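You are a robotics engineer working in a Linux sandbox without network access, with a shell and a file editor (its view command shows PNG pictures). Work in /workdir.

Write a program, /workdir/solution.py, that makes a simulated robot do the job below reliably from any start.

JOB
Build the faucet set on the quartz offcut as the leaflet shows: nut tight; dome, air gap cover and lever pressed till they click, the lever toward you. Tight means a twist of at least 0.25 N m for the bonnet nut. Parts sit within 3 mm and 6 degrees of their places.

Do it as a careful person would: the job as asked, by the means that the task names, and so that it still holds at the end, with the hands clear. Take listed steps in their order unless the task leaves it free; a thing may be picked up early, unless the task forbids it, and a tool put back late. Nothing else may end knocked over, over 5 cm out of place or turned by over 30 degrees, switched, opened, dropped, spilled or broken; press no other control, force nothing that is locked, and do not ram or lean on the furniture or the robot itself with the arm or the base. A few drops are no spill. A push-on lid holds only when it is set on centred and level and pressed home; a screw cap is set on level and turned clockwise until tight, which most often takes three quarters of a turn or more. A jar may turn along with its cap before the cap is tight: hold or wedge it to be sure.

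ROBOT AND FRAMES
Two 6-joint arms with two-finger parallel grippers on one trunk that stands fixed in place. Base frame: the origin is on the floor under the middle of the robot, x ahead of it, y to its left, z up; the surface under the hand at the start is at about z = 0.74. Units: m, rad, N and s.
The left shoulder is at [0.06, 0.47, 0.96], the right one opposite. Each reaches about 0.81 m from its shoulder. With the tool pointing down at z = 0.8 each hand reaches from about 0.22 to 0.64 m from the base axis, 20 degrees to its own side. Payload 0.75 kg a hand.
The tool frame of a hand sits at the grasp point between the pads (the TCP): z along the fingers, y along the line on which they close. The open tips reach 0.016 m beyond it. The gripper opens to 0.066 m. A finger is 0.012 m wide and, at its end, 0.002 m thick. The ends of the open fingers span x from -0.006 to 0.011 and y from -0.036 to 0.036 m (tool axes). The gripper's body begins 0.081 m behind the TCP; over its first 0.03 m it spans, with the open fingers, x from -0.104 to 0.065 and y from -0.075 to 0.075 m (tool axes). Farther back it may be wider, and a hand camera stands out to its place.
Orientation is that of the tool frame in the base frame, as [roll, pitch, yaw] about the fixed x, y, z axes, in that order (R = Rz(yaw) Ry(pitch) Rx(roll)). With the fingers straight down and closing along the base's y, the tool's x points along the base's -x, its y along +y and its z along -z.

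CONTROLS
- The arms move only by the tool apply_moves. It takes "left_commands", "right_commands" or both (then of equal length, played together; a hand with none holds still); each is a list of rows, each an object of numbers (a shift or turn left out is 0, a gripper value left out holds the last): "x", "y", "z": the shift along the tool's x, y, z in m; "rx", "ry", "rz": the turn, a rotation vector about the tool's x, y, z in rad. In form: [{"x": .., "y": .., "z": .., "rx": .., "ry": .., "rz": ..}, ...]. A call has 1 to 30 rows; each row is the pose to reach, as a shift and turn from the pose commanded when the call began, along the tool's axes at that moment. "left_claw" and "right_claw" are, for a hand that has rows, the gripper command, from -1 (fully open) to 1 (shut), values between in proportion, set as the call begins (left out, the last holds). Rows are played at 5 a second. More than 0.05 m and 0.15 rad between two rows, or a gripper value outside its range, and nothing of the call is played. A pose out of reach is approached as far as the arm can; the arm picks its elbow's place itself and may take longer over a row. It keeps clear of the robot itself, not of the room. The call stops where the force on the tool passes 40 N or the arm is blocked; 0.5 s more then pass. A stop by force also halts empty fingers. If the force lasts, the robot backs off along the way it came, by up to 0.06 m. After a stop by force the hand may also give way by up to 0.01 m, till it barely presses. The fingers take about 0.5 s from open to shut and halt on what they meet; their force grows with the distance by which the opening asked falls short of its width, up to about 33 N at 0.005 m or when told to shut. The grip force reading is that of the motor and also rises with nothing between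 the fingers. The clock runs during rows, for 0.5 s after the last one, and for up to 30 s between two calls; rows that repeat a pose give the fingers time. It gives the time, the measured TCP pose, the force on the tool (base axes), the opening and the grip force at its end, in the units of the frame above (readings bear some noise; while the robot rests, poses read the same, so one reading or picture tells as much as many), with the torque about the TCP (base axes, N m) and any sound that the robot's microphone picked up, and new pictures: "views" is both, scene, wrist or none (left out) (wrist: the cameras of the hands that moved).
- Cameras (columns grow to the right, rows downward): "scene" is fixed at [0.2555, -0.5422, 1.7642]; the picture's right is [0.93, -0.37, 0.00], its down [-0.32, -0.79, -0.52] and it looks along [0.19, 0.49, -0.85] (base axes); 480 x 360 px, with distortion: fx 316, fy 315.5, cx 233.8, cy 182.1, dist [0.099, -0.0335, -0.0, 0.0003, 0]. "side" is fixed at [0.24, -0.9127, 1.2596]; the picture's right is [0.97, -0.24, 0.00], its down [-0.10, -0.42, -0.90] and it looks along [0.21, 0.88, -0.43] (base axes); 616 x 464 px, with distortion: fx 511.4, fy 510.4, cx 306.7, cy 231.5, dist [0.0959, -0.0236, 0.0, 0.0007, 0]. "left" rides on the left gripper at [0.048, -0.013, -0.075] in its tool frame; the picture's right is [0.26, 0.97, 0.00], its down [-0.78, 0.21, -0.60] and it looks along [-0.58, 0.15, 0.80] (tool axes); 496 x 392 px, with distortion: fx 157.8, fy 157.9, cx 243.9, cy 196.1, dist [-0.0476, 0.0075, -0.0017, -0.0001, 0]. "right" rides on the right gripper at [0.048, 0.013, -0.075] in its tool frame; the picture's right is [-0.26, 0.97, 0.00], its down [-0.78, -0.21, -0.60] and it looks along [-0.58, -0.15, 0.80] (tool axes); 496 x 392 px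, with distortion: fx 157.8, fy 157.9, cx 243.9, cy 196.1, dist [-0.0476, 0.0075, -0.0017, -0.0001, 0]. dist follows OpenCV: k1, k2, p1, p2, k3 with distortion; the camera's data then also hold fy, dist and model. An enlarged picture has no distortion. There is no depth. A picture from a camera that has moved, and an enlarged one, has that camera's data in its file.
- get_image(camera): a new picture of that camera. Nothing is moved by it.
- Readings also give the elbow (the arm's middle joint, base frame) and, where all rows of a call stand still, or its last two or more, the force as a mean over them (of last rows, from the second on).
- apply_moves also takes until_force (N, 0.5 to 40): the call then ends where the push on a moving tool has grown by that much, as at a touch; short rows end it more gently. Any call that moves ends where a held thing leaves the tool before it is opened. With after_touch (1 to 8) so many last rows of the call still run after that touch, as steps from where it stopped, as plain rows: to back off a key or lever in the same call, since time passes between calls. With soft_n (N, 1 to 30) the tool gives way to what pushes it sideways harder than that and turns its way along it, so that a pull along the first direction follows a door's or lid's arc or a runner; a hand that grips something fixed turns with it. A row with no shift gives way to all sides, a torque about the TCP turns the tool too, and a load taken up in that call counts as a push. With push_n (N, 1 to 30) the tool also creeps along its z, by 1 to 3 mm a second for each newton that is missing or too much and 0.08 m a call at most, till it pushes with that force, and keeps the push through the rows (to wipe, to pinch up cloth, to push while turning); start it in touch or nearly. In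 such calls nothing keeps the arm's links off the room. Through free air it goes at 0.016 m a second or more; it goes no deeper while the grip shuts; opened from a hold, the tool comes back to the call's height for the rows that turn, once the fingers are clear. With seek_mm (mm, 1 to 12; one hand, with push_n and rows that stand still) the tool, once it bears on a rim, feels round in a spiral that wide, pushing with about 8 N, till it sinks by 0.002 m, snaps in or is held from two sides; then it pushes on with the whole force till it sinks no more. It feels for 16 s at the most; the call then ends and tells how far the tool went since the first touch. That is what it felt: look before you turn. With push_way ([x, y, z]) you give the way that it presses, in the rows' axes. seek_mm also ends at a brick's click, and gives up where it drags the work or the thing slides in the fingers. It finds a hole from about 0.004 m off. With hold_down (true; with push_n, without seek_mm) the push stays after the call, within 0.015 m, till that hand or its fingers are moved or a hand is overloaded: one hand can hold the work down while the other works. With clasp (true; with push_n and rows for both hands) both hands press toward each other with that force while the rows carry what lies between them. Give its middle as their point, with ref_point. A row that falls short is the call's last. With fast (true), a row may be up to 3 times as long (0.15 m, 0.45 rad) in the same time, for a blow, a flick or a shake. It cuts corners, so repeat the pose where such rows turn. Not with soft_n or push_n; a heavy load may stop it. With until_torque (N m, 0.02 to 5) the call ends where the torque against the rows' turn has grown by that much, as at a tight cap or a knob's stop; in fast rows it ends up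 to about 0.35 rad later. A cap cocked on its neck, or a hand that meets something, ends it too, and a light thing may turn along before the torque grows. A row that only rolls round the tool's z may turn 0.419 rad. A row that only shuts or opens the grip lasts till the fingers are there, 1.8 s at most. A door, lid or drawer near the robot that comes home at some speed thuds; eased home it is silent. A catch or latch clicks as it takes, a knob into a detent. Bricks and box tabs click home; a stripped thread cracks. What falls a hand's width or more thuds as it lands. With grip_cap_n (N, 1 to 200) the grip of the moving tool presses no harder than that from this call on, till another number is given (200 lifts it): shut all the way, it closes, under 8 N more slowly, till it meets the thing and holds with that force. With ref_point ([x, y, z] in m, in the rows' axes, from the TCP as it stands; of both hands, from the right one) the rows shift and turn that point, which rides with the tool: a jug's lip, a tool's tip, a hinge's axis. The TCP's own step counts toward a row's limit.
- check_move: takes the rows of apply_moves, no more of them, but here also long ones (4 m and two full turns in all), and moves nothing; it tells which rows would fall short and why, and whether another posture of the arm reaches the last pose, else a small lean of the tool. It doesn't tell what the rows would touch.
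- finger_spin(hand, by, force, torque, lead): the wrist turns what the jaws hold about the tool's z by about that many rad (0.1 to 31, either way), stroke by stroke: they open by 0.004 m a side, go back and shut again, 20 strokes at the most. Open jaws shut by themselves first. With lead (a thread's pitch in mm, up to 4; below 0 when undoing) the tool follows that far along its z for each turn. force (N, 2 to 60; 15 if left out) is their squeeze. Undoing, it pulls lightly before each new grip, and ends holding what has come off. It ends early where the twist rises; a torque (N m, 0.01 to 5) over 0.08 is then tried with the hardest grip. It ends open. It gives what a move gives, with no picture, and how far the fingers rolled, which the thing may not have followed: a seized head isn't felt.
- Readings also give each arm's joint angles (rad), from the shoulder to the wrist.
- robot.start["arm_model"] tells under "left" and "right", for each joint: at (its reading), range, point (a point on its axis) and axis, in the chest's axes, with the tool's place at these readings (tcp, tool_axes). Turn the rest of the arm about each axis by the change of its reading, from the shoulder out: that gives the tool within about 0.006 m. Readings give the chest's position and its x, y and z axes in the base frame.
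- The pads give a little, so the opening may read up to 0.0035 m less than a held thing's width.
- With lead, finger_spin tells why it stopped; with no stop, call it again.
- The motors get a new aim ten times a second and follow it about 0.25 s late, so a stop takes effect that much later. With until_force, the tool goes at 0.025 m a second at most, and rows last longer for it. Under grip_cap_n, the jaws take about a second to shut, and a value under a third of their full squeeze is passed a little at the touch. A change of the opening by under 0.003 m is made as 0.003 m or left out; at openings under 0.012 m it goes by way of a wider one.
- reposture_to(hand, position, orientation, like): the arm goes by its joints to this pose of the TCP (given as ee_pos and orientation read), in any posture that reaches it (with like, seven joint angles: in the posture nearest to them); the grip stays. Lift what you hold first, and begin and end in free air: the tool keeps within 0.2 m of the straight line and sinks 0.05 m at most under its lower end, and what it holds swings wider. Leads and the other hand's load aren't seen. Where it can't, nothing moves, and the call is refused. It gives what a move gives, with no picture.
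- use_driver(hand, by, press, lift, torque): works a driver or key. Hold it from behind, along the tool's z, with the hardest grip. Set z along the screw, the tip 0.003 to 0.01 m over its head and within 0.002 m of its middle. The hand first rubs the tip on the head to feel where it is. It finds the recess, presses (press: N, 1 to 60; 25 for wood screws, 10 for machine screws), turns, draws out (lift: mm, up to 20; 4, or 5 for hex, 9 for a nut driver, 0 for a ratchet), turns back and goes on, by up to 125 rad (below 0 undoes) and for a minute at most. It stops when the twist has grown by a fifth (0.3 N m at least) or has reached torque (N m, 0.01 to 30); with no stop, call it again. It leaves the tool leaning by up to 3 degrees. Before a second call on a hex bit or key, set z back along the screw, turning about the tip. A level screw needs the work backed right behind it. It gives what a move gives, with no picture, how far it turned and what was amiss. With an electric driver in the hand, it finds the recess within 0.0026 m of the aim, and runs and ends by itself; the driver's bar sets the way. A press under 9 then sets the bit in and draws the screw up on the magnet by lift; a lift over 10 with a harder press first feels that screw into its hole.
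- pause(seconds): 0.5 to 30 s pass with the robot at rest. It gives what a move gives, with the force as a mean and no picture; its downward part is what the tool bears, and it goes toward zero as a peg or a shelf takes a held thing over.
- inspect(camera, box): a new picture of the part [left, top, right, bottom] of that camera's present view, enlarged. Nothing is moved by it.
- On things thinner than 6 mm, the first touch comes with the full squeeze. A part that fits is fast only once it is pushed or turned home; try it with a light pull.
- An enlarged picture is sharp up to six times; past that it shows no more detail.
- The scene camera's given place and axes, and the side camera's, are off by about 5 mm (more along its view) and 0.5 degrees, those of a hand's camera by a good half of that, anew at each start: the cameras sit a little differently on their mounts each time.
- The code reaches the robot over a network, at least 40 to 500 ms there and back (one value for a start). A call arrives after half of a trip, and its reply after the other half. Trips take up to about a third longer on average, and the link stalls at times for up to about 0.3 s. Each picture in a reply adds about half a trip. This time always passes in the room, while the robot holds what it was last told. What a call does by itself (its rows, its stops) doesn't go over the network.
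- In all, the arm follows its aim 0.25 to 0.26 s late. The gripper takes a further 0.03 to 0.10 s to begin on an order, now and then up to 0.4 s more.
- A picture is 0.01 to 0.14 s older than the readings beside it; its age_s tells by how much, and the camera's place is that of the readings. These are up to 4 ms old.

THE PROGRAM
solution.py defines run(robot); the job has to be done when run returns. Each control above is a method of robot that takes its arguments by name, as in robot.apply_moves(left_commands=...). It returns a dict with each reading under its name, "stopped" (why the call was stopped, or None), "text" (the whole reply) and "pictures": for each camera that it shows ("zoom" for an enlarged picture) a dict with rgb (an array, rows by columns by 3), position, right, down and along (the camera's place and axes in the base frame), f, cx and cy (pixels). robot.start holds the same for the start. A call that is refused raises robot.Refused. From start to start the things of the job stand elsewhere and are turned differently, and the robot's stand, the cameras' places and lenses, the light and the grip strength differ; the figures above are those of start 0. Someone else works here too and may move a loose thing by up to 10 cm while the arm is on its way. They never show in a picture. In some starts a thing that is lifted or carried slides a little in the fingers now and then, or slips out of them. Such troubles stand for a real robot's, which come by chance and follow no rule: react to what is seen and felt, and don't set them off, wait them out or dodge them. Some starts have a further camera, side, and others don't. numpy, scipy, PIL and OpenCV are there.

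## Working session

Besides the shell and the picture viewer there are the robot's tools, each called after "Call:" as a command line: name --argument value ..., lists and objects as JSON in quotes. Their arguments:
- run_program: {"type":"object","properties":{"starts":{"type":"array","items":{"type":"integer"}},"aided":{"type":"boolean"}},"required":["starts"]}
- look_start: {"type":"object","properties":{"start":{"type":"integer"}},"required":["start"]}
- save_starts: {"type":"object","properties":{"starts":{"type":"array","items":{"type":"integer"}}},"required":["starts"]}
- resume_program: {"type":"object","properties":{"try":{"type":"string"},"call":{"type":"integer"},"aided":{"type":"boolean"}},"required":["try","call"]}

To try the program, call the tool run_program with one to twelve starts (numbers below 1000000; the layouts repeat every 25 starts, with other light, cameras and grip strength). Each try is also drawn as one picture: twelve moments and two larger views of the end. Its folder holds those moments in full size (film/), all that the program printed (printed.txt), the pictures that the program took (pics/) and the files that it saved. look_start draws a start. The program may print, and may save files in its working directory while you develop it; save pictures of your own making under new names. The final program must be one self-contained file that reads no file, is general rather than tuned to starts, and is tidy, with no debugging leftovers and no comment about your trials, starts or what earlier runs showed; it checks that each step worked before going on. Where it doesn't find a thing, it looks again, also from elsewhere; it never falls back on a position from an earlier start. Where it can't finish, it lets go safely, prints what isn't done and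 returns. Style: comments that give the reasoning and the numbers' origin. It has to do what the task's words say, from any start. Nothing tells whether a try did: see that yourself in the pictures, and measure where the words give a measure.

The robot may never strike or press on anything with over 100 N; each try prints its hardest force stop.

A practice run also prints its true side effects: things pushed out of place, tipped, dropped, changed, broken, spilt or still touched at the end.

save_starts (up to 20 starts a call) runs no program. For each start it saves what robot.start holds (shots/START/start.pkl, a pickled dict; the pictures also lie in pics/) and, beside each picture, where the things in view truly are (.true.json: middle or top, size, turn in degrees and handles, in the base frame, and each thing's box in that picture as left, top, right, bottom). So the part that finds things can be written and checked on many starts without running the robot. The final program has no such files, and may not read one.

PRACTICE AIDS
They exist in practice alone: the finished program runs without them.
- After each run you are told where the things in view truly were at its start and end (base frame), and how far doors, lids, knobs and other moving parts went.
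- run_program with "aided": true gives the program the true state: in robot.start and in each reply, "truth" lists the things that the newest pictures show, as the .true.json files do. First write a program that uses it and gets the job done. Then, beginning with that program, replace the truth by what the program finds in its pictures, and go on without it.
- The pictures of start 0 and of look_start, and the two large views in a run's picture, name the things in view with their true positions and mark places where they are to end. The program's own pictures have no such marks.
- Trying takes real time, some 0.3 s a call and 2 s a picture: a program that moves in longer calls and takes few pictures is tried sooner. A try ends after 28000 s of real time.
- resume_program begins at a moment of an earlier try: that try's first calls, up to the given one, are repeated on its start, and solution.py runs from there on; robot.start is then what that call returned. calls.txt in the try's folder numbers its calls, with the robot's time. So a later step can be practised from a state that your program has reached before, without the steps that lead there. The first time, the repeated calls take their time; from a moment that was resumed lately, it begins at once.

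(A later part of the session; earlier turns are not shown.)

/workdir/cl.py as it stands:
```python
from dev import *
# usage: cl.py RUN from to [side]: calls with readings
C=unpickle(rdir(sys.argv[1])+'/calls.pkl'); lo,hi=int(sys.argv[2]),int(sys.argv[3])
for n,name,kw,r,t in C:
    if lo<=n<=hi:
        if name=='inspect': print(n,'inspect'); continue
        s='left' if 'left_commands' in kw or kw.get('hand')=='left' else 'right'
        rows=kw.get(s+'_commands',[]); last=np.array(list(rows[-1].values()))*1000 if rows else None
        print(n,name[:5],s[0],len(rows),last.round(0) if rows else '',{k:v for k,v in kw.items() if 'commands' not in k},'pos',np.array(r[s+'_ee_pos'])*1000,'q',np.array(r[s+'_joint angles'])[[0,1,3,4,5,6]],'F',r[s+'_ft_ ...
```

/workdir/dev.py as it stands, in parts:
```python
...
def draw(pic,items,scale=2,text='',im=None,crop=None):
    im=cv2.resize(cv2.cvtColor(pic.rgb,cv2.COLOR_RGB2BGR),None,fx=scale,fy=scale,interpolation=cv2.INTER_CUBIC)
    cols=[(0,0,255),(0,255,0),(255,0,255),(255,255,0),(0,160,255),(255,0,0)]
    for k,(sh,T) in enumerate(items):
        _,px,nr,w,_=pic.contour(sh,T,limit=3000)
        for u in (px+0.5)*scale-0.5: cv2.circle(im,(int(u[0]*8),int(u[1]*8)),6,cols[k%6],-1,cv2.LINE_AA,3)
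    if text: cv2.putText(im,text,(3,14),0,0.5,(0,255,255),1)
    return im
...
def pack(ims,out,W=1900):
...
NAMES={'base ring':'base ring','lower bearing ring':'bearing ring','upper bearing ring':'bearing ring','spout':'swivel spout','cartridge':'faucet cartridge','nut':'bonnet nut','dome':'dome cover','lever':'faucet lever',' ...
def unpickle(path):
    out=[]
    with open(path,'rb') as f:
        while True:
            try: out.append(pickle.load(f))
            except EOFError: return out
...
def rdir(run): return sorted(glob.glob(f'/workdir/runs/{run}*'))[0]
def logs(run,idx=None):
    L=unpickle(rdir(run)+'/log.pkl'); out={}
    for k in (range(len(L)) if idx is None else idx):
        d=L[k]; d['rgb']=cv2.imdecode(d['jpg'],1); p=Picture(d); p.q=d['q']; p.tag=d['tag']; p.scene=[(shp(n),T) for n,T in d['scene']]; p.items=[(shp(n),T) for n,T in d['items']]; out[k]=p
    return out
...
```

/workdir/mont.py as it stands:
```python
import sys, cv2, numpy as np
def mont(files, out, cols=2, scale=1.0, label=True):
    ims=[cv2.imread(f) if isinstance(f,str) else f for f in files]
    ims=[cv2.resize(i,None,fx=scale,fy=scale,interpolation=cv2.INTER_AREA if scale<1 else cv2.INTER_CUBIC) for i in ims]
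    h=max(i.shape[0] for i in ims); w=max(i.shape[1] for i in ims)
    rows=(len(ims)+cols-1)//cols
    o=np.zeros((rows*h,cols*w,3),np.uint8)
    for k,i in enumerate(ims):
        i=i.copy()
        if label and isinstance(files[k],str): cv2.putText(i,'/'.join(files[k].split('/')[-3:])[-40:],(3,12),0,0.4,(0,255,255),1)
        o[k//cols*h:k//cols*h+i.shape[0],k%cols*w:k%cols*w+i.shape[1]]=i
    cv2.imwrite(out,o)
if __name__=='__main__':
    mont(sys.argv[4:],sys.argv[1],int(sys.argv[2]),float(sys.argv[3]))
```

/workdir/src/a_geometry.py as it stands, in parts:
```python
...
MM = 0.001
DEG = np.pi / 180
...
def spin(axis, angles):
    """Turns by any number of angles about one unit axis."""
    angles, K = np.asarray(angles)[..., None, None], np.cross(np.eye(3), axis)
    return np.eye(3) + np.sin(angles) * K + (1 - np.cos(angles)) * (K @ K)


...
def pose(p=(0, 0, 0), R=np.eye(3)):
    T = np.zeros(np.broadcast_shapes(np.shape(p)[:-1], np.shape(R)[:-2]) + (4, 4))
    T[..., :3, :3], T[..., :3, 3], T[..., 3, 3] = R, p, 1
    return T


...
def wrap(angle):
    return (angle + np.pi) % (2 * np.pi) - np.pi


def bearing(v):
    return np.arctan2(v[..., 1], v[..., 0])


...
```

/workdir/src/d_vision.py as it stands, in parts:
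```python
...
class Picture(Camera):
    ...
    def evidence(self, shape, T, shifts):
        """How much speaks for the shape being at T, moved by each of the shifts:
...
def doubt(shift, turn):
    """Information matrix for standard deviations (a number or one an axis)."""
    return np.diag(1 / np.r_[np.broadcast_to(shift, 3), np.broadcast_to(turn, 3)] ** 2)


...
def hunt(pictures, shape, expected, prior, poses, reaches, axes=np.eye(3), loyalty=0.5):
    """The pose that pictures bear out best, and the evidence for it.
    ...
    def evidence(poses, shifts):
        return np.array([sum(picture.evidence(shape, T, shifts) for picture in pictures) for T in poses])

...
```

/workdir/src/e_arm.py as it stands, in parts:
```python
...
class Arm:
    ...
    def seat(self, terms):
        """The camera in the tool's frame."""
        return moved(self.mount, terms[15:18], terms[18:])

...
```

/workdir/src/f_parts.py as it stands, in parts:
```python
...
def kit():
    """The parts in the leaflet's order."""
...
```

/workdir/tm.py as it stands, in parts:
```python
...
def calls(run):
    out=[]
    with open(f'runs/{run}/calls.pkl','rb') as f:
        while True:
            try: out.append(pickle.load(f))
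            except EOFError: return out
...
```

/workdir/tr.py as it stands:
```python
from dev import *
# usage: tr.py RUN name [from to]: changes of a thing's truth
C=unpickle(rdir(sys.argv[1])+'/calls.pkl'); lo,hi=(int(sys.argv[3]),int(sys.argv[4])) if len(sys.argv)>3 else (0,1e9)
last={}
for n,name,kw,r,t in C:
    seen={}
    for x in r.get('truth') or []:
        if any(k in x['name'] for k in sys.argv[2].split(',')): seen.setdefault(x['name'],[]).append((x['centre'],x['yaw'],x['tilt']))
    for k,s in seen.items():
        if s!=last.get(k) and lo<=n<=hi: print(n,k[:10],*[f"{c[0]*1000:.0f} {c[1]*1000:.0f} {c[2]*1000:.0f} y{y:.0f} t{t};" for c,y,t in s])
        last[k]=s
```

```bash
cd /workdir; r=020_start182; awk -F'[][]' '$2>=500 && $2<=590' runs/$r/notes.txt | grep -v "identify\|down z\|mounted nut" | sed 's/slab=\[(/S=[(/' | cut -c1-165; timeout 60 python cl.py $r 535 541 | cut -c1-200; timeout 60 python cl.py $r 568 574 | cut -c1-200;  timeout 100 python tr.py $r nut 500 600 | tr '\n' ' '
```

```text
[500] gripped width=52.90 wanted=52.70 force=6.10
[503] stroke z=69.54 end=-106.45 M=0.18 off=[-0.8 -0.5 -2.3 -0.9  3.2 -0.6]
[506] #175 seat nut ev=7.16 slab=[-0.6 -0.8  0.1 -6.8  6.4 -0.2]
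[507] gripped width=51.20 wanted=52.70 force=8.60
[510] stroke z=69.09 end=-106.45 M=0.24 off=[-1.3 -0.2 -3.6  3.1  6.  -0.7]
[513] #177 seat nut ev=7.55 slab=[-0.5 -0.4  0.2 -3.3  6.3 -0.1]
[515] gripped width=52.60 wanted=52.70 force=10.00
[518] stroke z=68.48 end=-106.45 M=0.27 off=[-0.3 -0.7 -1.8  4.5  3.4  1.5]
[521] #179 seat nut ev=7.53 slab=[-0.5 -0.8  0.3 -6.   6.7  1. ]
[523] gripped width=51.50 wanted=52.70 force=9.40
[526] stroke z=68.16 end=-106.45 M=0.21 off=[-0.8 -0.2 -2.3  3.1  6.  -6.6]
[529] #181 seat nut ev=6.97 slab=[-0.8  0.2 -0.  -4.5  7.3 -6.9]
[530] gripped width=52.80 wanted=52.70 force=6.00
[533] stroke z=67.80 end=-106.45 M=0.26 off=[-1.4 -0.4 -3.8  4.3  9.6 -6.7]
[536] #183 seat nut ev=7.65 slab=[-0.3 -0.8  0.1 -5.8  5.7 10.3]
[538] gripped width=51.20 wanted=52.70 force=9.80
[541] stroke z=67.40 end=-106.45 M=0.10 off=[  3.5  -6.2  -4.4  -0.2   4.9 -16.8]
[544] #185 seat nut ev=5.83 slab=[ -5.7  -3.6   0.2  -1.1   1.4 -21.7]
[548] gripped width=52.10 wanted=52.70 force=9.40
[551] stroke z=67.13 end=-106.45 M=0.27 off=[-2.5  0.1 -7.1 -2.1 16.  -4.2]
[554] #187 seat nut ev=7.90 slab=[ -0.3   0.    0.1  -4.7   3.  -10.8]
[557] gripped width=52.40 wanted=52.70 force=32.10
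[558] twist yaw=129.66 M=[-80. -31.  36.] nut=[([569. -69. 887.] 8.00 0)] S=[([569. -69. 817.] -92.00 0)]
[559] twist yaw=128.30 M=[-73. -48.  31.] nut=[([569. -69. 887.] 8.00 0)] S=[([569. -69. 817.] -92.00 0)]
[560] twist yaw=126.91 M=[-43. -67.  39.] nut=[([569. -69. 887.] 8.00 0)] S=[([569. -69. 817.] -92.00 0)]
[561] twist yaw=125.59 M=[-85. -49.  12.] nut=[([569. -69. 887.] 8.00 0)] S=[([569. -69. 817.] -92.00 0)]
[562] twist yaw=124.01 M=[-41. -49.  34.] nut=[([569. -69. 887.] 8.00 0)] S=[([569. -69. 817.] -92.00 0)]
[563] twist yaw=122.46 M=[-33. -48.  43.] nut=[([569. -69. 887.] 8.00 0)] S=[([569. -69. 817.] -92.00 0)]
[564] twist yaw=121.27 M=[-65. -45.  31.] nut=[([569. -69. 887.] 8.00 0)] S=[([569. -69. 817.] -92.00 0)]
[565] twist yaw=119.82 M=[-36. -55.  49.] nut=[([569. -69. 887.] 8.00 0)] S=[([569. -69. 817.] -92.00 0)]
[566] twist yaw=118.63 M=[-55. -41.  48.] nut=[([569. -69. 887.] 8.00 0)] S=[([569. -69. 817.] -92.00 0)]
[567] twist yaw=117.57 M=[-39. -68.  54.] nut=[([569. -69. 887.] 8.00 0)] S=[([569. -69. 817.] -92.00 0)]
[571] gripped width=51.90 wanted=52.70 force=9.00
[574] stroke z=67.41 end=-106.45 M=0.19 off=[  6.7  -9.1  -4.2  -0.8   5.8 -22.2]
[577] #189 seat nut ev=4.91 slab=[ -6.8  -4.6   0.3  -2.    0.3 -16.9]
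[581] gripped width=52.50 wanted=52.70 force=9.40
[584] stroke z=67.19 end=-106.45 M=0.48 off=[-3.   0.1 -5.5 -0.7 11.7  5.1]
[587] #191 seat nut ev=7.20 slab=[ 0.2  0.2  0.3 -0.4 -0.7 -4.4]
[590] gripped width=51.10 wanted=52.70 force=33.00
535 apply r 27 [  -10.    -9.     8. -1237.    41. -1341.] {} pos [572.5 -65.6 901.7] q [ 0.482  0.925  0.806  0.749  1.093 -1.304] F [-16.2, -7.3, 0.6] M [-0.02, -0.02, -0.14] w 0.0657  []
536 inspect
537 apply r 2 [ 1. -1. -0. -8. -2. -4.] {} pos [574.9 -67.3 900.7] q [ 0.475  0.944  0.775  0.754  1.117 -1.306] F [-16.9, -8.1, 0.0] M [-0.08, -0.01, -0.12] w 0.0657  []
538 apply r 6 [0. 0. 0. 0. 0. 0.] {'grip_cap_n': 8, 'right_claw': 1.0} pos [574.6 -67.  902. ] q [ 0.475  0.948  0.764  0.752  1.126 -1.306] F [-17.8, -7.9, 0.9] M [0.08, -0.01, -0.15] w 0.0512  []
539 apply r 7 [ -4.   8.  -3. 425. -11. 443.] {} pos [570.9 -64.4 902.8] q [ 0.597  0.691  1.262  0.546  0.48  -0.73 ] F [14.2, 10.6, -0.4] M [0.05, 0.04, 0.1] w 0.0511  []
540 apply r 6 [  3.   7.   9. 397.  -4. 443.] {} pos [565.9 -62.4 899.9] q [ 0.759  0.696  1.25  -0.562  0.52   0.834] F [-7.9, -9.8, 1.7] M [0.18, 0.0, 0.27] w 0.0514  []
541 apply r 6 [  0.   3.   1. 421. -12. 449.] {} pos [572. -64. 898.] q [ 0.86   0.969  0.735 -0.747  1.15   1.386] F [-4.0, -6.7, 1.1] M [-0.1, 0.03, 0.1] w 0.0505  []
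568 apply r 3 [  3.  11.  -1. -11.  -4. -57.] {} pos [567.8 -66.7 908. ] q [ 0.684  0.639  1.356 -0.138  0.311  0.447] F [3.2, 2.4, 0.9] M [-0.37, 0.13, -0.23] w 0.0528  []
569 apply r 2 [0. 0. 0. 0. 0. 0.] {'right_claw': -1.0} pos [567.8 -66.9 907.7] q [ 0.684  0.639  1.356 -0.14   0.312  0.447] F [-3.6, -3.3, -0.6] M [0.08, -0.14, 0.02] w 0.0658  []
570 apply r 11 [   6.   -7.    6. -632.  149. -885.] {} pos [569.7 -69.6 901.1] q [ 0.48   0.887  0.885  0.763  1.049 -1.321] F [-13.3, -6.2, 0.2] M [-0.08, -0.02, -0.17] w 0.0658  []
571 apply r 6 [0. 0. 0. 0. 0. 0.] {'grip_cap_n': 8, 'right_claw': 1.0} pos [569.1 -69.1 902.2] q [ 0.48   0.89   0.873  0.759  1.059 -1.319] F [-14.3, -7.1, 0.0] M [0.15, -0.2, -0.11] w 0.0519  []
572 apply r 7 [ -4.   8.  -3. 422. -14. 447.] {} pos [563.9 -68.4 902.5] q [ 0.607  0.66   1.316  0.513  0.445 -0.672] F [9.9, 7.1, -0.1] M [0.14, -0.19, -0.07] w 0.0512  []
573 apply r 6 [  3.   7.   9. 397.  -3. 443.] {} pos [559.5 -65.6 899.7] q [ 0.773  0.681  1.279 -0.62   0.536  0.923] F [-9.6, -9.4, 0.8] M [0.11, -0.07, 0.24] w 0.0512  []
574 apply r 6 [  1.   3.   2. 421.  -9. 451.] {} pos [569.4 -70.  898.1] q [ 0.862  0.962  0.745 -0.752  1.175  1.417] F [-9.3, -16.0, 0.9] M [0.02, -0.01, 0.19] w 0.0491  []
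500 bonnet nut 575 -65 889 y179 t0; 501 bonnet nut 575 -65 889 y144 t0; 502 bonnet nut 575 -65 889 y112 t0; 503 bonnet nut 575 -65 888 y79 t0; 508 bonnet nut 575 -65 888 y40 t0; 509 bonnet nut 575 -65 888 y4 t0; 510 bonnet nut 575 -65 888 y-31 t0; 515 bonnet nut 575 -65 888 y-32 t0; 516 bonnet nut 575 -65 888 y-68 t0; 517 bonnet nut 575 -65 888 y-103 t0; 518 bonnet nut 575 -65 888 y-138 t0; 524 bonnet nut 575 -65 887 y-170 t0; 525 bonnet nut 575 -65 887 y155 t0; 526 bonnet nut 575 -65 887 y119 t0; 530 bonnet nut 575 -65 887 y118 t0; 531 bonnet nut 575 -65 887 y82 t0; 532 bonnet nut 575 -65 887 y47 t0; 533 bonnet nut 575 -65 887 y18 t0; 539 bonnet nut 569 -69 887 y9 t0; 551 bonnet nut 569 -69 887 y8 t0; 557 bonnet nut 569 -69 887 y9 t0; 558 bonnet nut 569 -69 887 y8 t0; 572 bonnet nut 562 -73 887 y4 t0; 591 bonnet nut 562 -73 887 y3 t0; 593 bonnet nut 562 -73 887 y2 t0; 
```

```bash
cd /workdir; r=020_start183; awk -F'[][]' '$2>=700 && $2<=846' runs/$r/notes.txt | grep -v "identify" | cut -c1-165; timeout 100 python tr.py $r pump 700 850
```

```text
[700] press N=24 z=72.99 F=[ 14.4 -10.   18.3] w=15.80
[701] press N=30 z=72.89 F=[10.4 -7.9 24.2] w=16.50
[702]    -> stopped=None heard=snap
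[702] press N=36 z=72.03 F=[ 7.5 -6.  27.3] w=16.20
[706] #230 seat air gap cover ev=8.73 slab=[0.7 0.3 0.3 4.1 3.2 6.5]
[708] #231 seat air gap cover ev=14.22 slab=[-0.6  0.2 -0.8  0.8 -0.6  0. ]
[708] #232 mounted air gap cover ev=14.85 T=[ 0.4 -0.1  0.4 -0.4  0.2 32.9]
[708] #233 mounted air gap cover ev=14.85 T=[ 0.4 -0.1  0.4 -0.4  0.2 32.9]
[708] CHECKPOINT done8 clock=1367.50 cpu=247.56 MB=321
[713]    found shape=PUMP like=1.07 ev=8.86 next=[0.85] T=[  64.3 -414.3  -38.4  115.   -31.5]
[713]    plan legs=[(right  45 70 [0.00 -95.00] 90 0.30 3.10)]
[713]    plan legs=[(right  45 70 [0.00 -95.00] 90 0.30 3.10)]
[716] #236 sight soap pump ev=7.42 like=1.00 off=[ -1.1   0.7  -1.8  -7.2 -46.2   5.4]
[718] #237 sight soap pump ev=7.78 like=1.12 off=[ -0.4  -1.1   2.1  16.6 -40.  -19.8]
[725] at grasp off=[  4.2  -0.1   7.7  -4.8 -17.2  -0.4]
[725] TROUBLE what=the hand doesn't get to the soap pump
[732]    found shape=PUMP like=1.07 ev=8.31 next=[0.87] T=[  64.4 -414.5  -38.5  115.2  -31.7]
[732]    plan legs=[(right  45 70 [0.00 -95.00] 90 1.80 3.10)]
[732]    plan legs=[(right  45 70 [0.00 -95.00] 90 1.80 3.10)]
[735] #240 sight soap pump ev=7.44 like=0.99 off=[ -1.2   1.2  -3.2 -15.1 -23.9   5.6]
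[737] #241 sight soap pump ev=7.51 like=1.17 off=[  0.1   0.5  -2.2  66.2 139.1  78.9]
[744] at grasp off=[ 0.1 -1.1  0.1 -2.4 -3.4 -9.2]
[745] gripped width=24.40 wanted=25.80 force=33.10
[747] #242 held soap pump ev=8.74 off=[ 2.3  3.2 -5.2  7.8 21.5 30.5] w=24.40
[747]    plan legs=[(right  44 71 [0.00 -95.00] 90 0.00 2.60)]
[747]    plan legs=[(right  44 71 [0.00 -95.00] 90 0.00 2.60)]
[749] #243 held soap pump ev=4.41 off=[ -0.3   0.    0.4   0.6 -13.5   2.9] w=24.40
[749] #244 seat soap pump ev=7.57 slab=[-0.1 -0.8 -1.5 -3.2  0.6  0.5]
[751] settled off=[-0.5  0.7  0.3 -0.3 -2.1 -0.4]
[752] down z=14.00 off=[-0.4  0.6 -1.   7.  -1.2  3.6] F=[-0.8  1.9  2.9]
[753] down z=10.00 off=[ 0.  -0.2 -1.2  1.4  1.9  0.8] F=[-5.  -8.   2.8]
[754] down z=6.00 off=[ 1.2 -0.8  1.   3.  -5.4 -8.6] F=[-5.1 -6.3  3.8]
[755] #245 held soap pump ev=3.82 off=[-0.2 -0.2  0.5  4.9  0.2 -3. ] w=24.40
[755] #246 seat soap pump ev=6.72 slab=[-0.6 -0.2  0.4  5.4  1.3 -5.1]
[756] down z=-3.62 off=[ 0.9 -0.7  1.2  3.6 -4.4  2. ] F=[3.2 2.1 3.9]
[757] down z=-13.25 off=[ 0.4 -0.4 -0.4  4.8  1.9 -3.9] F=[-3.  -6.8  3.9]
[758] down z=-22.88 off=[ 0.7 -0.4  0.4  4.9 -0.9 -3.4] F=[-2.3 -6.4  4.6]
[759] down z=-32.50 off=[ 0.8 -0.3  1.8  5.  -1.5 -5. ] F=[-3.5 -6.8  5. ]
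[760] press N=5.00 z=31.10 F=[0.8 2.3 3.6] w=24.40
[761] press N=10.00 z=30.68 F=[-0.7  1.7 11. ] w=24.40
[766] #247 seat soap pump ev=7.05 slab=[0.9 0.4 0.6 3.7 1.5 1.1]
[768] #248 seat soap pump ev=11.60 slab=[-0.5  0.4  0.   4.6 -2.4 -0.3]
[768] #249 mounted soap pump ev=1.85 T=[ -0.4  -0.1 -23.3   1.6   0.   96.7]
[768] #250 mounted soap pump ev=1.85 T=[ -0.4  -0.1 -23.3   1.6   0.   96.7]
[768] TROUBLE what=the soap pump isn't on its post
[845] TROUBLE what=the soap pump isn't to be found
745 soap pump 590 -433 772 y72 t116;
746 soap pump 587 -431 797 y75 t115;
747 soap pump 586 -431 797 y75 t115;
748 soap pump 521 -138 876 y3 t1;
750 soap pump 523 -135 871 y3 t2;
751 soap pump 524 -137 872 y3 t1;
752 soap pump 524 -137 866 y3 t1;
753 soap pump 524 -138 862 y3 t2;
754 soap pump 525 -139 860 y2 t1;
756 soap pump 525 -139 851 y2 t1;
757 soap pump 524 -139 839 y2 t2;
758 soap pump 524 -139 831 y2 t2;
759 soap pump 524 -139 822 y2 t2;
760 soap pump 525 -139 822 y2 t0;
761 soap pump 525 -138 822 y3 t0;
762 soap pump 525 -138 822 y2 t0;
764 soap pump 527 -138 833 y1 t5;
765 soap pump 698 -165 762 y-73 t92;
```

```bash
cd /workdir; r=020_start186; awk -F'[][]' '$2>=675' runs/$r/notes.txt | grep -v "identify" | cut -c1-165; timeout 100 python tr.py $r pump 675 850
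```

```text
[675]    -> stopped=None heard=snap
[675] press N=30 z=71.17 F=[-0.4 -1.5 26.8] w=16.30
[679] #224 seat air gap cover ev=12.10 slab=[ 0.6 -0.4 -0.8  4.9 -0.1  3.3]
[681] #225 seat air gap cover ev=9.32 slab=[-0.3  0.8 -0.3 -1.  -0.3 -4.1]
[681] #226 mounted air gap cover ev=14.24 T=[ -0.   -0.2   1.   -0.4  -0.  -49.5]
[681] #227 mounted air gap cover ev=14.24 T=[ -0.   -0.2   1.   -0.4  -0.  -49.5]
[681] CHECKPOINT done8 clock=1453.60 cpu=252.51 MB=321
[685]    found shape=PUMP like=1.15 ev=11.96 next=[0.93 0.96] T=[ 167.5 -436.7  -50.7   91.9  152.6]
[685]    plan legs=[(right  12 90 [0.00 -95.00] -150 0.90 5.50)]
[685]    plan legs=[(right  12 90 [0.00 -95.00] -150 0.90 5.50)]
[688] #230 sight soap pump ev=7.26 like=1.22 off=[ -1.3   0.3  -1.1 -36.9 -34.  -22.3]
[690] #231 sight soap pump ev=10.03 like=1.20 off=[-0.5  0.2  1.6  5.  16.  -2.8]
[697] at grasp off=[ 0.7 -0.4  1.9 -0.8 -6.4  1.3]
[698] gripped width=24.60 wanted=25.80 force=33.20
[700] #232 held soap pump ev=10.50 off=[-1.4 -1.3  0.5  3.8 -4.2 -0.3] w=24.60
[700]    plan legs=[(right  13 89 [0.00 -95.00] -150 0.00 6.30)]
[700]    plan legs=[(right  13 89 [0.00 -95.00] -150 0.00 6.30)]
[702] #233 held soap pump ev=5.90 off=[-1.4  0.3  2.3  7.5 11.7 11.5] w=24.40
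[702] #234 seat soap pump ev=6.40 slab=[-0.8 -0.3 -0.8  1.9  4.  -3.4]
[706] settled off=[ 0.9 -0.3 -1.  -3.4 -3.4 -4. ]
[707] down z=14.00 off=[-0.5  0.2 -0.7  2.  -0.3  1.9] F=[-10.   -1.6   4.5]
[708] down z=10.00 off=[ 0.6  2.2  1.1  4.1 -5.8  1.8] F=[-9.8 -1.4  6.5]
[709] down z=6.00 off=[  0.4   2.4   4.7   4.  -10.1   1.7] F=[-4.3  1.4 10.2]
[710] #235 held soap pump ev=5.50 off=[ 0.1  0.1 -0.6 -0.9 12.6 -0.3] w=24.40
[710] #236 seat soap pump ev=4.44 slab=[ 0.3 -0.3 -0.5  2.   1.2 -2.2]
[711] #237 held soap pump ev=5.40 off=[ 0.1  0.1 -0.7 -5.8 15.   0.6] w=24.40
[711] #238 seat soap pump ev=3.54 slab=[-0.3 -0.3 -0.4  2.3  0.3 -2.6]
[716] wiggled stalls=1 before=10.40 after=4.47
[717] down z=-3.62 off=[-0.1  2.2  3.   4.8 -8.9  6.5] F=[-6.7  1.7  6.6]
[718] down z=-13.25 off=[  0.2   2.6   0.2  -7.  -11.9   6.2] F=[-8.6  0.8  6.6]
[719] down z=-22.88 off=[ 0.4  2.7  2.3  0.6 -7.7  5. ] F=[-6.9  2.2  6.1]
[720] down z=-32.50 off=[  0.5   3.1   4.7   6.3 -11.2   5.8] F=[-8.1  1.5  9.2]
[721] press N=5.00 z=27.67 F=[ 1.6 -0.3  3.8] w=24.40
[722] press N=10.00 z=26.98 F=[-4.4 -3.7 13.5] w=24.60
[727] #239 seat soap pump ev=6.89 slab=[ 1.   0.3  0.1 -0.5 -2.6  1.9]
[729] #240 seat soap pump ev=9.53 slab=[-0.1 -0.1  0.2  1.2 -3.2  2.4]
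[729] #241 mounted soap pump ev=7.98 T=[   1.9    0.6  -29.6    3.3    0.5 -144.6]
[729] #242 mounted soap pump ev=7.98 T=[   1.9    0.6  -29.6    3.3    0.5 -144.6]
[729] swivel arm=right turn=144.60
[731] #243 sight soap pump ev=4.84 like=1.16 off=[  2.    1.3  -1.1  -5.4 -20.2 -15. ]
[733] #244 sight soap pump ev=5.91 like=1.18 off=[  0.6  -1.1  -2.2 -10.6  -1.8  -2. ]
[735] at grasp off=[-0.7 -0.2  0.2  0.4 -0.7 -3. ]
[736] gripped width=23.10 wanted=25.80 force=9.60
[745] #245 seat soap pump ev=6.24 slab=[-0.7  0.   1.  -0.9 -1.4  1. ]
[747] #246 seat soap pump ev=9.63 slab=[ 0.8 -0.4  0.3  0.5  0.6  1.1]
[747] #247 mounted soap pump ev=5.36 T=[ -0.7  -0.9 -32.9  -1.6   1.1   2.3]
[747] #248 mounted soap pump ev=5.36 T=[ -0.7  -0.9 -32.9  -1.6   1.1   2.3]
[747] CHECKPOINT done9r clock=1584.90 cpu=267.56 MB=321
[749] #249 seat spout ev=10.54 slab=[ 0.2  0.4  0.3 -0.8 -0.3 -1.4]
[751] #250 seat spout ev=9.35 slab=[-0.2 -0.5  0.6 -3.8  2.9 -0.1]
[751] #251 mounted spout ev=10.73 T=[ 1.7 -0.2 13.4 -0.2 -1.2 -3.5]
[751] #252 mounted spout ev=10.73 T=[ 1.7 -0.2 13.4 -0.2 -1.2 -3.5]
[751] swivel arm=right turn=3.54
[753] #253 sight spout ev=5.63 like=1.23 off=[-1.  -0.3  2.  -7.3  1.9  0. ]
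[755] #254 sight spout ev=6.41 like=1.25 off=[ 0.   0.  -0.4  2.8 -2.4 -1.4]
[757] at grasp off=[ 0.1  0.4 -0.2  2.9  0.3  2.9]
[758] gripped width=20.70 wanted=20.00 force=9.80
[764] #255 seat spout ev=10.75 slab=[-0.4  0.2 -0.1 -1.1 -0.7 -1.6]
[766] #256 seat spout ev=7.06 slab=[ 0.5 -0.3  0.3 -2.1  3.9  1.2]
[766] #257 mounted spout ev=10.78 T=[ 1.5  0.  14.   0.2 -1.6 -0.4]
[766] #258 mounted spout ev=10.78 T=[ 1.5  0.  14.   0.2 -1.6 -0.4]
[766] CHECKPOINT done2r clock=1625.00 cpu=272.03 MB=321
[768] #259 seat soap pump ev=5.79 slab=[-1.1  0.2  0.7 -0.4 -3.   2.6]
[770] #260 seat soap pump ev=15.43 slab=[ 0.6  0.5 -0.3 -3.3  1.5 -0.7]
[770] #261 mounted soap pump ev=6.19 T=[  0.9  -0.4 -32.7  -0.1  -0.3   2.1]
[770] #262 mounted soap pump ev=6.19 T=[  0.9  -0.4 -32.7  -0.1  -0.3   2.1]
[770] CHECKPOINT done9r clock=1636.10 cpu=273.53 MB=321
698 soap pump 691 -550 757 y158 t92;
699 soap pump 690 -549 783 y158 t92;
701 soap pump 546 -196 875 y123 t1;
703 soap pump 546 -197 869 y123 t1;
704 soap pump 544 -199 867 y123 t1;
705 soap pump 547 -199 870 y123 t1;
706 soap pump 547 -198 869 y123 t1;
707 soap pump 545 -197 864 y123 t1;
708 soap pump 546 -196 862 y123 t1;
709 soap pump 546 -195 862 y123 t1;
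712 soap pump 544 -197 864 y122 t1;
713 soap pump 546 -199 866 y123 t1;
714 soap pump 546 -198 864 y122 t1;
715 soap pump 546 -195 855 y122 t1;
716 soap pump 546 -196 856 y122 t2;
717 soap pump 545 -196 851 y123 t3;
718 soap pump 546 -195 839 y123 t3;
719 soap pump 546 -195 831 y123 t4;
720 soap pump 546 -195 824 y123 t4;
721 soap pump 546 -195 824 y123 t3;
722 soap pump 547 -194 822 y123 t1;
724 soap pump 547 -194 822 y123 t0;
725 soap pump 546 -193 822 y125 t0;
737 soap pump 523 -182 822 y-179 t1;
738 soap pump 512 -183 822 y-158 t4;
742 soap pump 512 -183 822 y-157 t0;
```

```bash
cd /workdir; cat > t18.py <<'EOF'
from dev import *
ims=[]
for run,idx in (('020_start186',[247,248,261,262]),('020_start183',[249,250])):
    L=logs(run,idx); ims+=[draw(p,p.items[:1],1.3,p.tag) for p in L.values()]
pack(ims,'v/a.png',2020)
EOF
timeout 200 python t18.py
```

```text
(no output)
```

View /workdir/v/a.png

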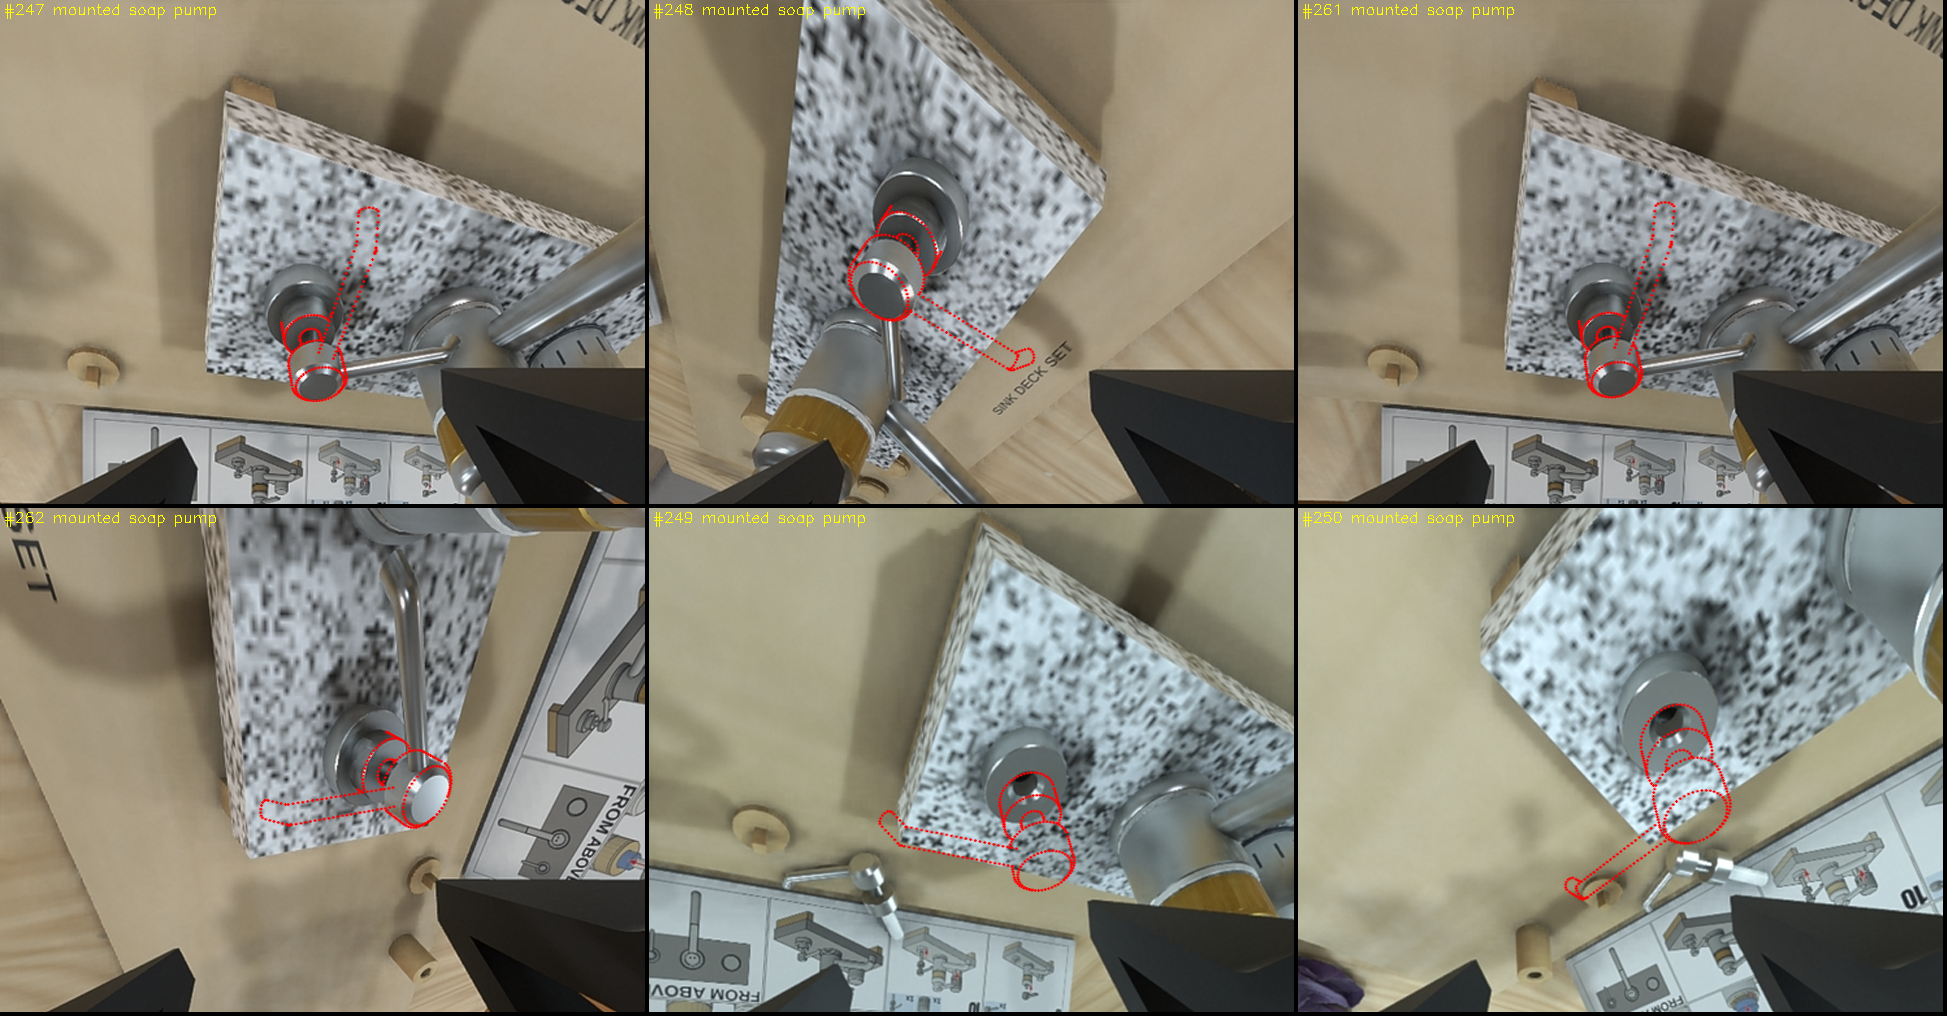

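```bash
cd /workdir; cat > t19.py <<'EOF'
from dev import *
import re
parts={p.name:p for p in kit()}
def test(run,name):
    part=parts[name]
    lines=[l for l in open(rdir(run)+'/notes.txt') if 'mounted '+name in l]
    C={c[0]:c for c in unpickle(rdir(run)+'/calls.pkl')}
    ids=[(int(re.match(r'\[(\d+)\] #(\d+)',l)[1]),int(re.match(r'\[(\d+)\] #(\d+)',l)[2])) for l in lines]
    L=logs(run,[i for _,i in ids]); out=[]
    for (c,i),(c2,j) in zip(ids[::2],ids[1::2]):
        pics=[L[i],L[j]]
        # later pictures hold the assembly
        tr=[t for k in range(c,c-8,-1) for t in (C[k][3].get('truth') or []) if t['name']==NAMES[name]]
        sl=[t for k in range(c,c-8,-1) for t in (C[k][3].get('truth') or []) if 'quartz' in t['name']]
        true=wrap((tr[0]['yaw']-sl[0]['yaw'])*DEG)/DEG
        old=pics[0].items[0][1]
        low, high = part.seat[2, 3] - 0.008, part.entry + 0.005
        expected=pose(np.r_[part.seat[:2,3],old[2,3]],spin(Z,0.))
        poses = pose(np.r_[part.seat[:2, 3], (low + high) / 2], spin(Z, np.arange(-180,180,2.5 if name=='soap pump' else 1.5)*DEG))
        t=time.time()
        T,ev=hunt(pics,part.shape,expected,doubt([0.7*MM,0.7*MM,2*MM],[0.02,0.02,2]),poses,(0,0,(high-low)/2))
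        e=np.array([sum(p.evidence(part.shape,T@pose(R=spin(Z,a)),np.zeros((1,3)))[0] for p in pics) for a in np.arange(20,341,5)*DEG])
        out.append(f'true {true:.0f} old {bearing(old[:3,0])/DEG:.1f} new {bearing(T[:3,0])/DEG:.1f} z {T[2,3]*1000:.1f} ev {ev:.1f} other {e.max():.1f} ({time.time()-t:.0f}s)')
    print(run,*out,sep='\n     ',flush=True)
for r in sorted(glob.glob('runs/019_*')+glob.glob('runs/020_*'))[int(sys.argv[2])::2]: test(r[5:],sys.argv[1])
EOF
(timeout 550 python t19.py "soap pump" 0 > /tmp/a0 2>&1 &  timeout 550 python t19.py "soap pump" 1 > /tmp/a1 2>&1; wait); cat /tmp/a0 /tmp/a1
```

```text
019_start150
     true 114 old 117.0 new 110.4 z -32.1 ev 6.3 other 6.7 (2s)
     true -6 old -6.1 new -6.2 z -31.8 ev 6.5 other 5.7 (2s)
     true -2 old -1.4 new -1.6 z -31.9 ev 6.1 other 5.6 (2s)
     true -2 old -1.6 new -1.5 z -31.8 ev 5.7 other 4.8 (2s)
019_start154
     true 111 old 115.6 new 115.5 z -32.2 ev 7.7 other 6.4 (2s)
     true -6 old -6.6 new -6.6 z -31.5 ev 5.9 other 5.9 (2s)
     true 2 old 2.4 new 2.8 z -31.5 ev 5.3 other 5.7 (2s)
     true 2 old 2.5 new 2.7 z -31.5 ev 6.3 other 6.0 (2s)
020_start178
     true 122 old 91.8 new 124.9 z -31.3 ev 6.6 other 5.6 (2s)
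     true 122 old 93.0 new 124.2 z -31.1 ev 6.4 other 5.8 (2s)
     true 122 old 124.9 new 124.8 z -30.9 ev 6.9 other 5.8 (2s)
     true -3 old -3.5 new -3.5 z -32.1 ev 6.3 other 5.6 (2s)
     true 1 old 2.1 new 1.8 z -32.6 ev 5.8 other 5.5 (2s)
     true 1 old 0.7 new 0.7 z -32.4 ev 5.8 other 5.1 (2s)
020_start182
     true 123 old 125.9 new 126.1 z -32.3 ev 7.5 other 6.0 (2s)
     true -4 old -4.4 new -4.4 z -31.9 ev 6.2 other 5.7 (2s)
     true 0 old -0.5 new -1.5 z -31.9 ev 5.3 other 5.5 (2s)
     true 0 old -0.1 new -0.2 z -31.6 ev 5.2 other 5.1 (2s)
020_start184
     true 114 old 116.8 new 116.8 z -32.0 ev 8.0 other 6.7 (2s)
     true -5 old -6.0 new 2.3 z -32.1 ev 6.8 other 6.1 (2s)
     true 0 old 0.2 new -0.3 z -32.2 ev 6.9 other 6.3 (2s)
     true 0 old -0.1 new -0.1 z -32.3 ev 7.3 other 6.8 (2s)
020_start186
     true -145 old -144.6 new -4.3 z -31.8 ev 5.8 other 6.9 (2s)
     true -67 old 2.3 new -69.9 z -33.1 ev 6.4 other 6.3 (2s)
     true -67 old 2.1 new 130.1 z -32.5 ev 7.3 other 7.6 (2s)
020_start188
     true 0 old 0.3 new 0.4 z -32.0 ev 5.8 other 5.3 (2s)
     true 0 old 1.0 new -43.1 z -32.1 ev 4.3 other 4.9 (2s)
020_start194
     true 115 old 98.8 new 118.7 z -31.9 ev 7.0 other 5.8 (2s)
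     true 18 old 15.0 new 16.7 z -32.7 ev 5.7 other 4.9 (2s)
     true 3 old 1.9 new 1.8 z -32.1 ev 6.3 other 5.6 (2s)
     true 3 old 3.3 new 3.7 z -32.8 ev 5.7 other 5.2 (2s)
     true -1 old -1.7 new -1.9 z -32.1 ev 5.9 other 5.5 (2s)
019_start151
     true 112 old 113.8 new 113.9 z -30.7 ev 6.9 other 5.1 (2s)
     true -3 old -2.5 new -2.7 z -33.2 ev 5.9 other 5.5 (2s)
     true -3 old -2.5 new -2.4 z -33.3 ev 6.1 other 5.3 (2s)
019_start163
020_start181
     true 111 old 114.9 new 114.7 z -31.2 ev 8.5 other 7.4 (2s)
     true 111 old 114.9 new 114.9 z -31.2 ev 7.9 other 6.7 (2s)
     true -7 old -0.6 new -7.8 z -31.6 ev 7.4 other 6.7 (2s)
     true -7 old -9.7 new -9.6 z -31.9 ev 7.7 other 6.5 (2s)
     true 4 old 5.6 new 2.8 z -32.0 ev 7.1 other 6.5 (2s)
     true 2 old 2.1 new 2.1 z -31.9 ev 7.0 other 6.7 (2s)
020_start183
     true 17 old 96.7 new 109.1 z -23.4 ev 1.5 other 2.5 (2s)
020_start185
     true 112 old 81.2 new 116.1 z -32.7 ev 5.4 other 4.9 (2s)
     true 112 old 116.1 new 116.1 z -31.6 ev 6.8 other 5.6 (2s)
     true -5 old -5.5 new -5.4 z -31.4 ev 4.7 other 4.5 (2s)
     true 0 old 0.8 new -9.8 z -31.6 ev 5.3 other 5.2 (2s)
     true 0 old 0.7 new 0.9 z -32.5 ev 5.0 other 4.7 (2s)
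020_start187
     true 126 old 130.4 new 126.6 z -29.0 ev 5.0 other 4.1 (2s)
     true 78 old 79.3 new 79.2 z -31.0 ev 5.4 other 4.6 (2s)
     true -4 old -4.1 new -4.5 z -31.6 ev 5.8 other 5.7 (2s)
     true 1 old 1.3 new -95.4 z -31.7 ev 7.1 other 6.1 (2s)
     true 1 old 0.4 new 0.4 z -32.6 ev 6.4 other 5.5 (2s)
020_start191
     true 114 old 93.4 new 118.4 z -32.2 ev 7.1 other 6.4 (2s)
     true 19 old 14.2 new 19.9 z -32.5 ev 5.7 other 4.6 (2s)
     true 5 old 6.0 new 5.9 z -33.0 ev 6.3 other 5.2 (2s)
     true 2 old 1.8 new 2.0 z -32.7 ev 5.9 other 5.2 (2s)
     true 2 old -0.8 new 1.9 z -33.2 ev 5.4 other 5.5 (2s)
```

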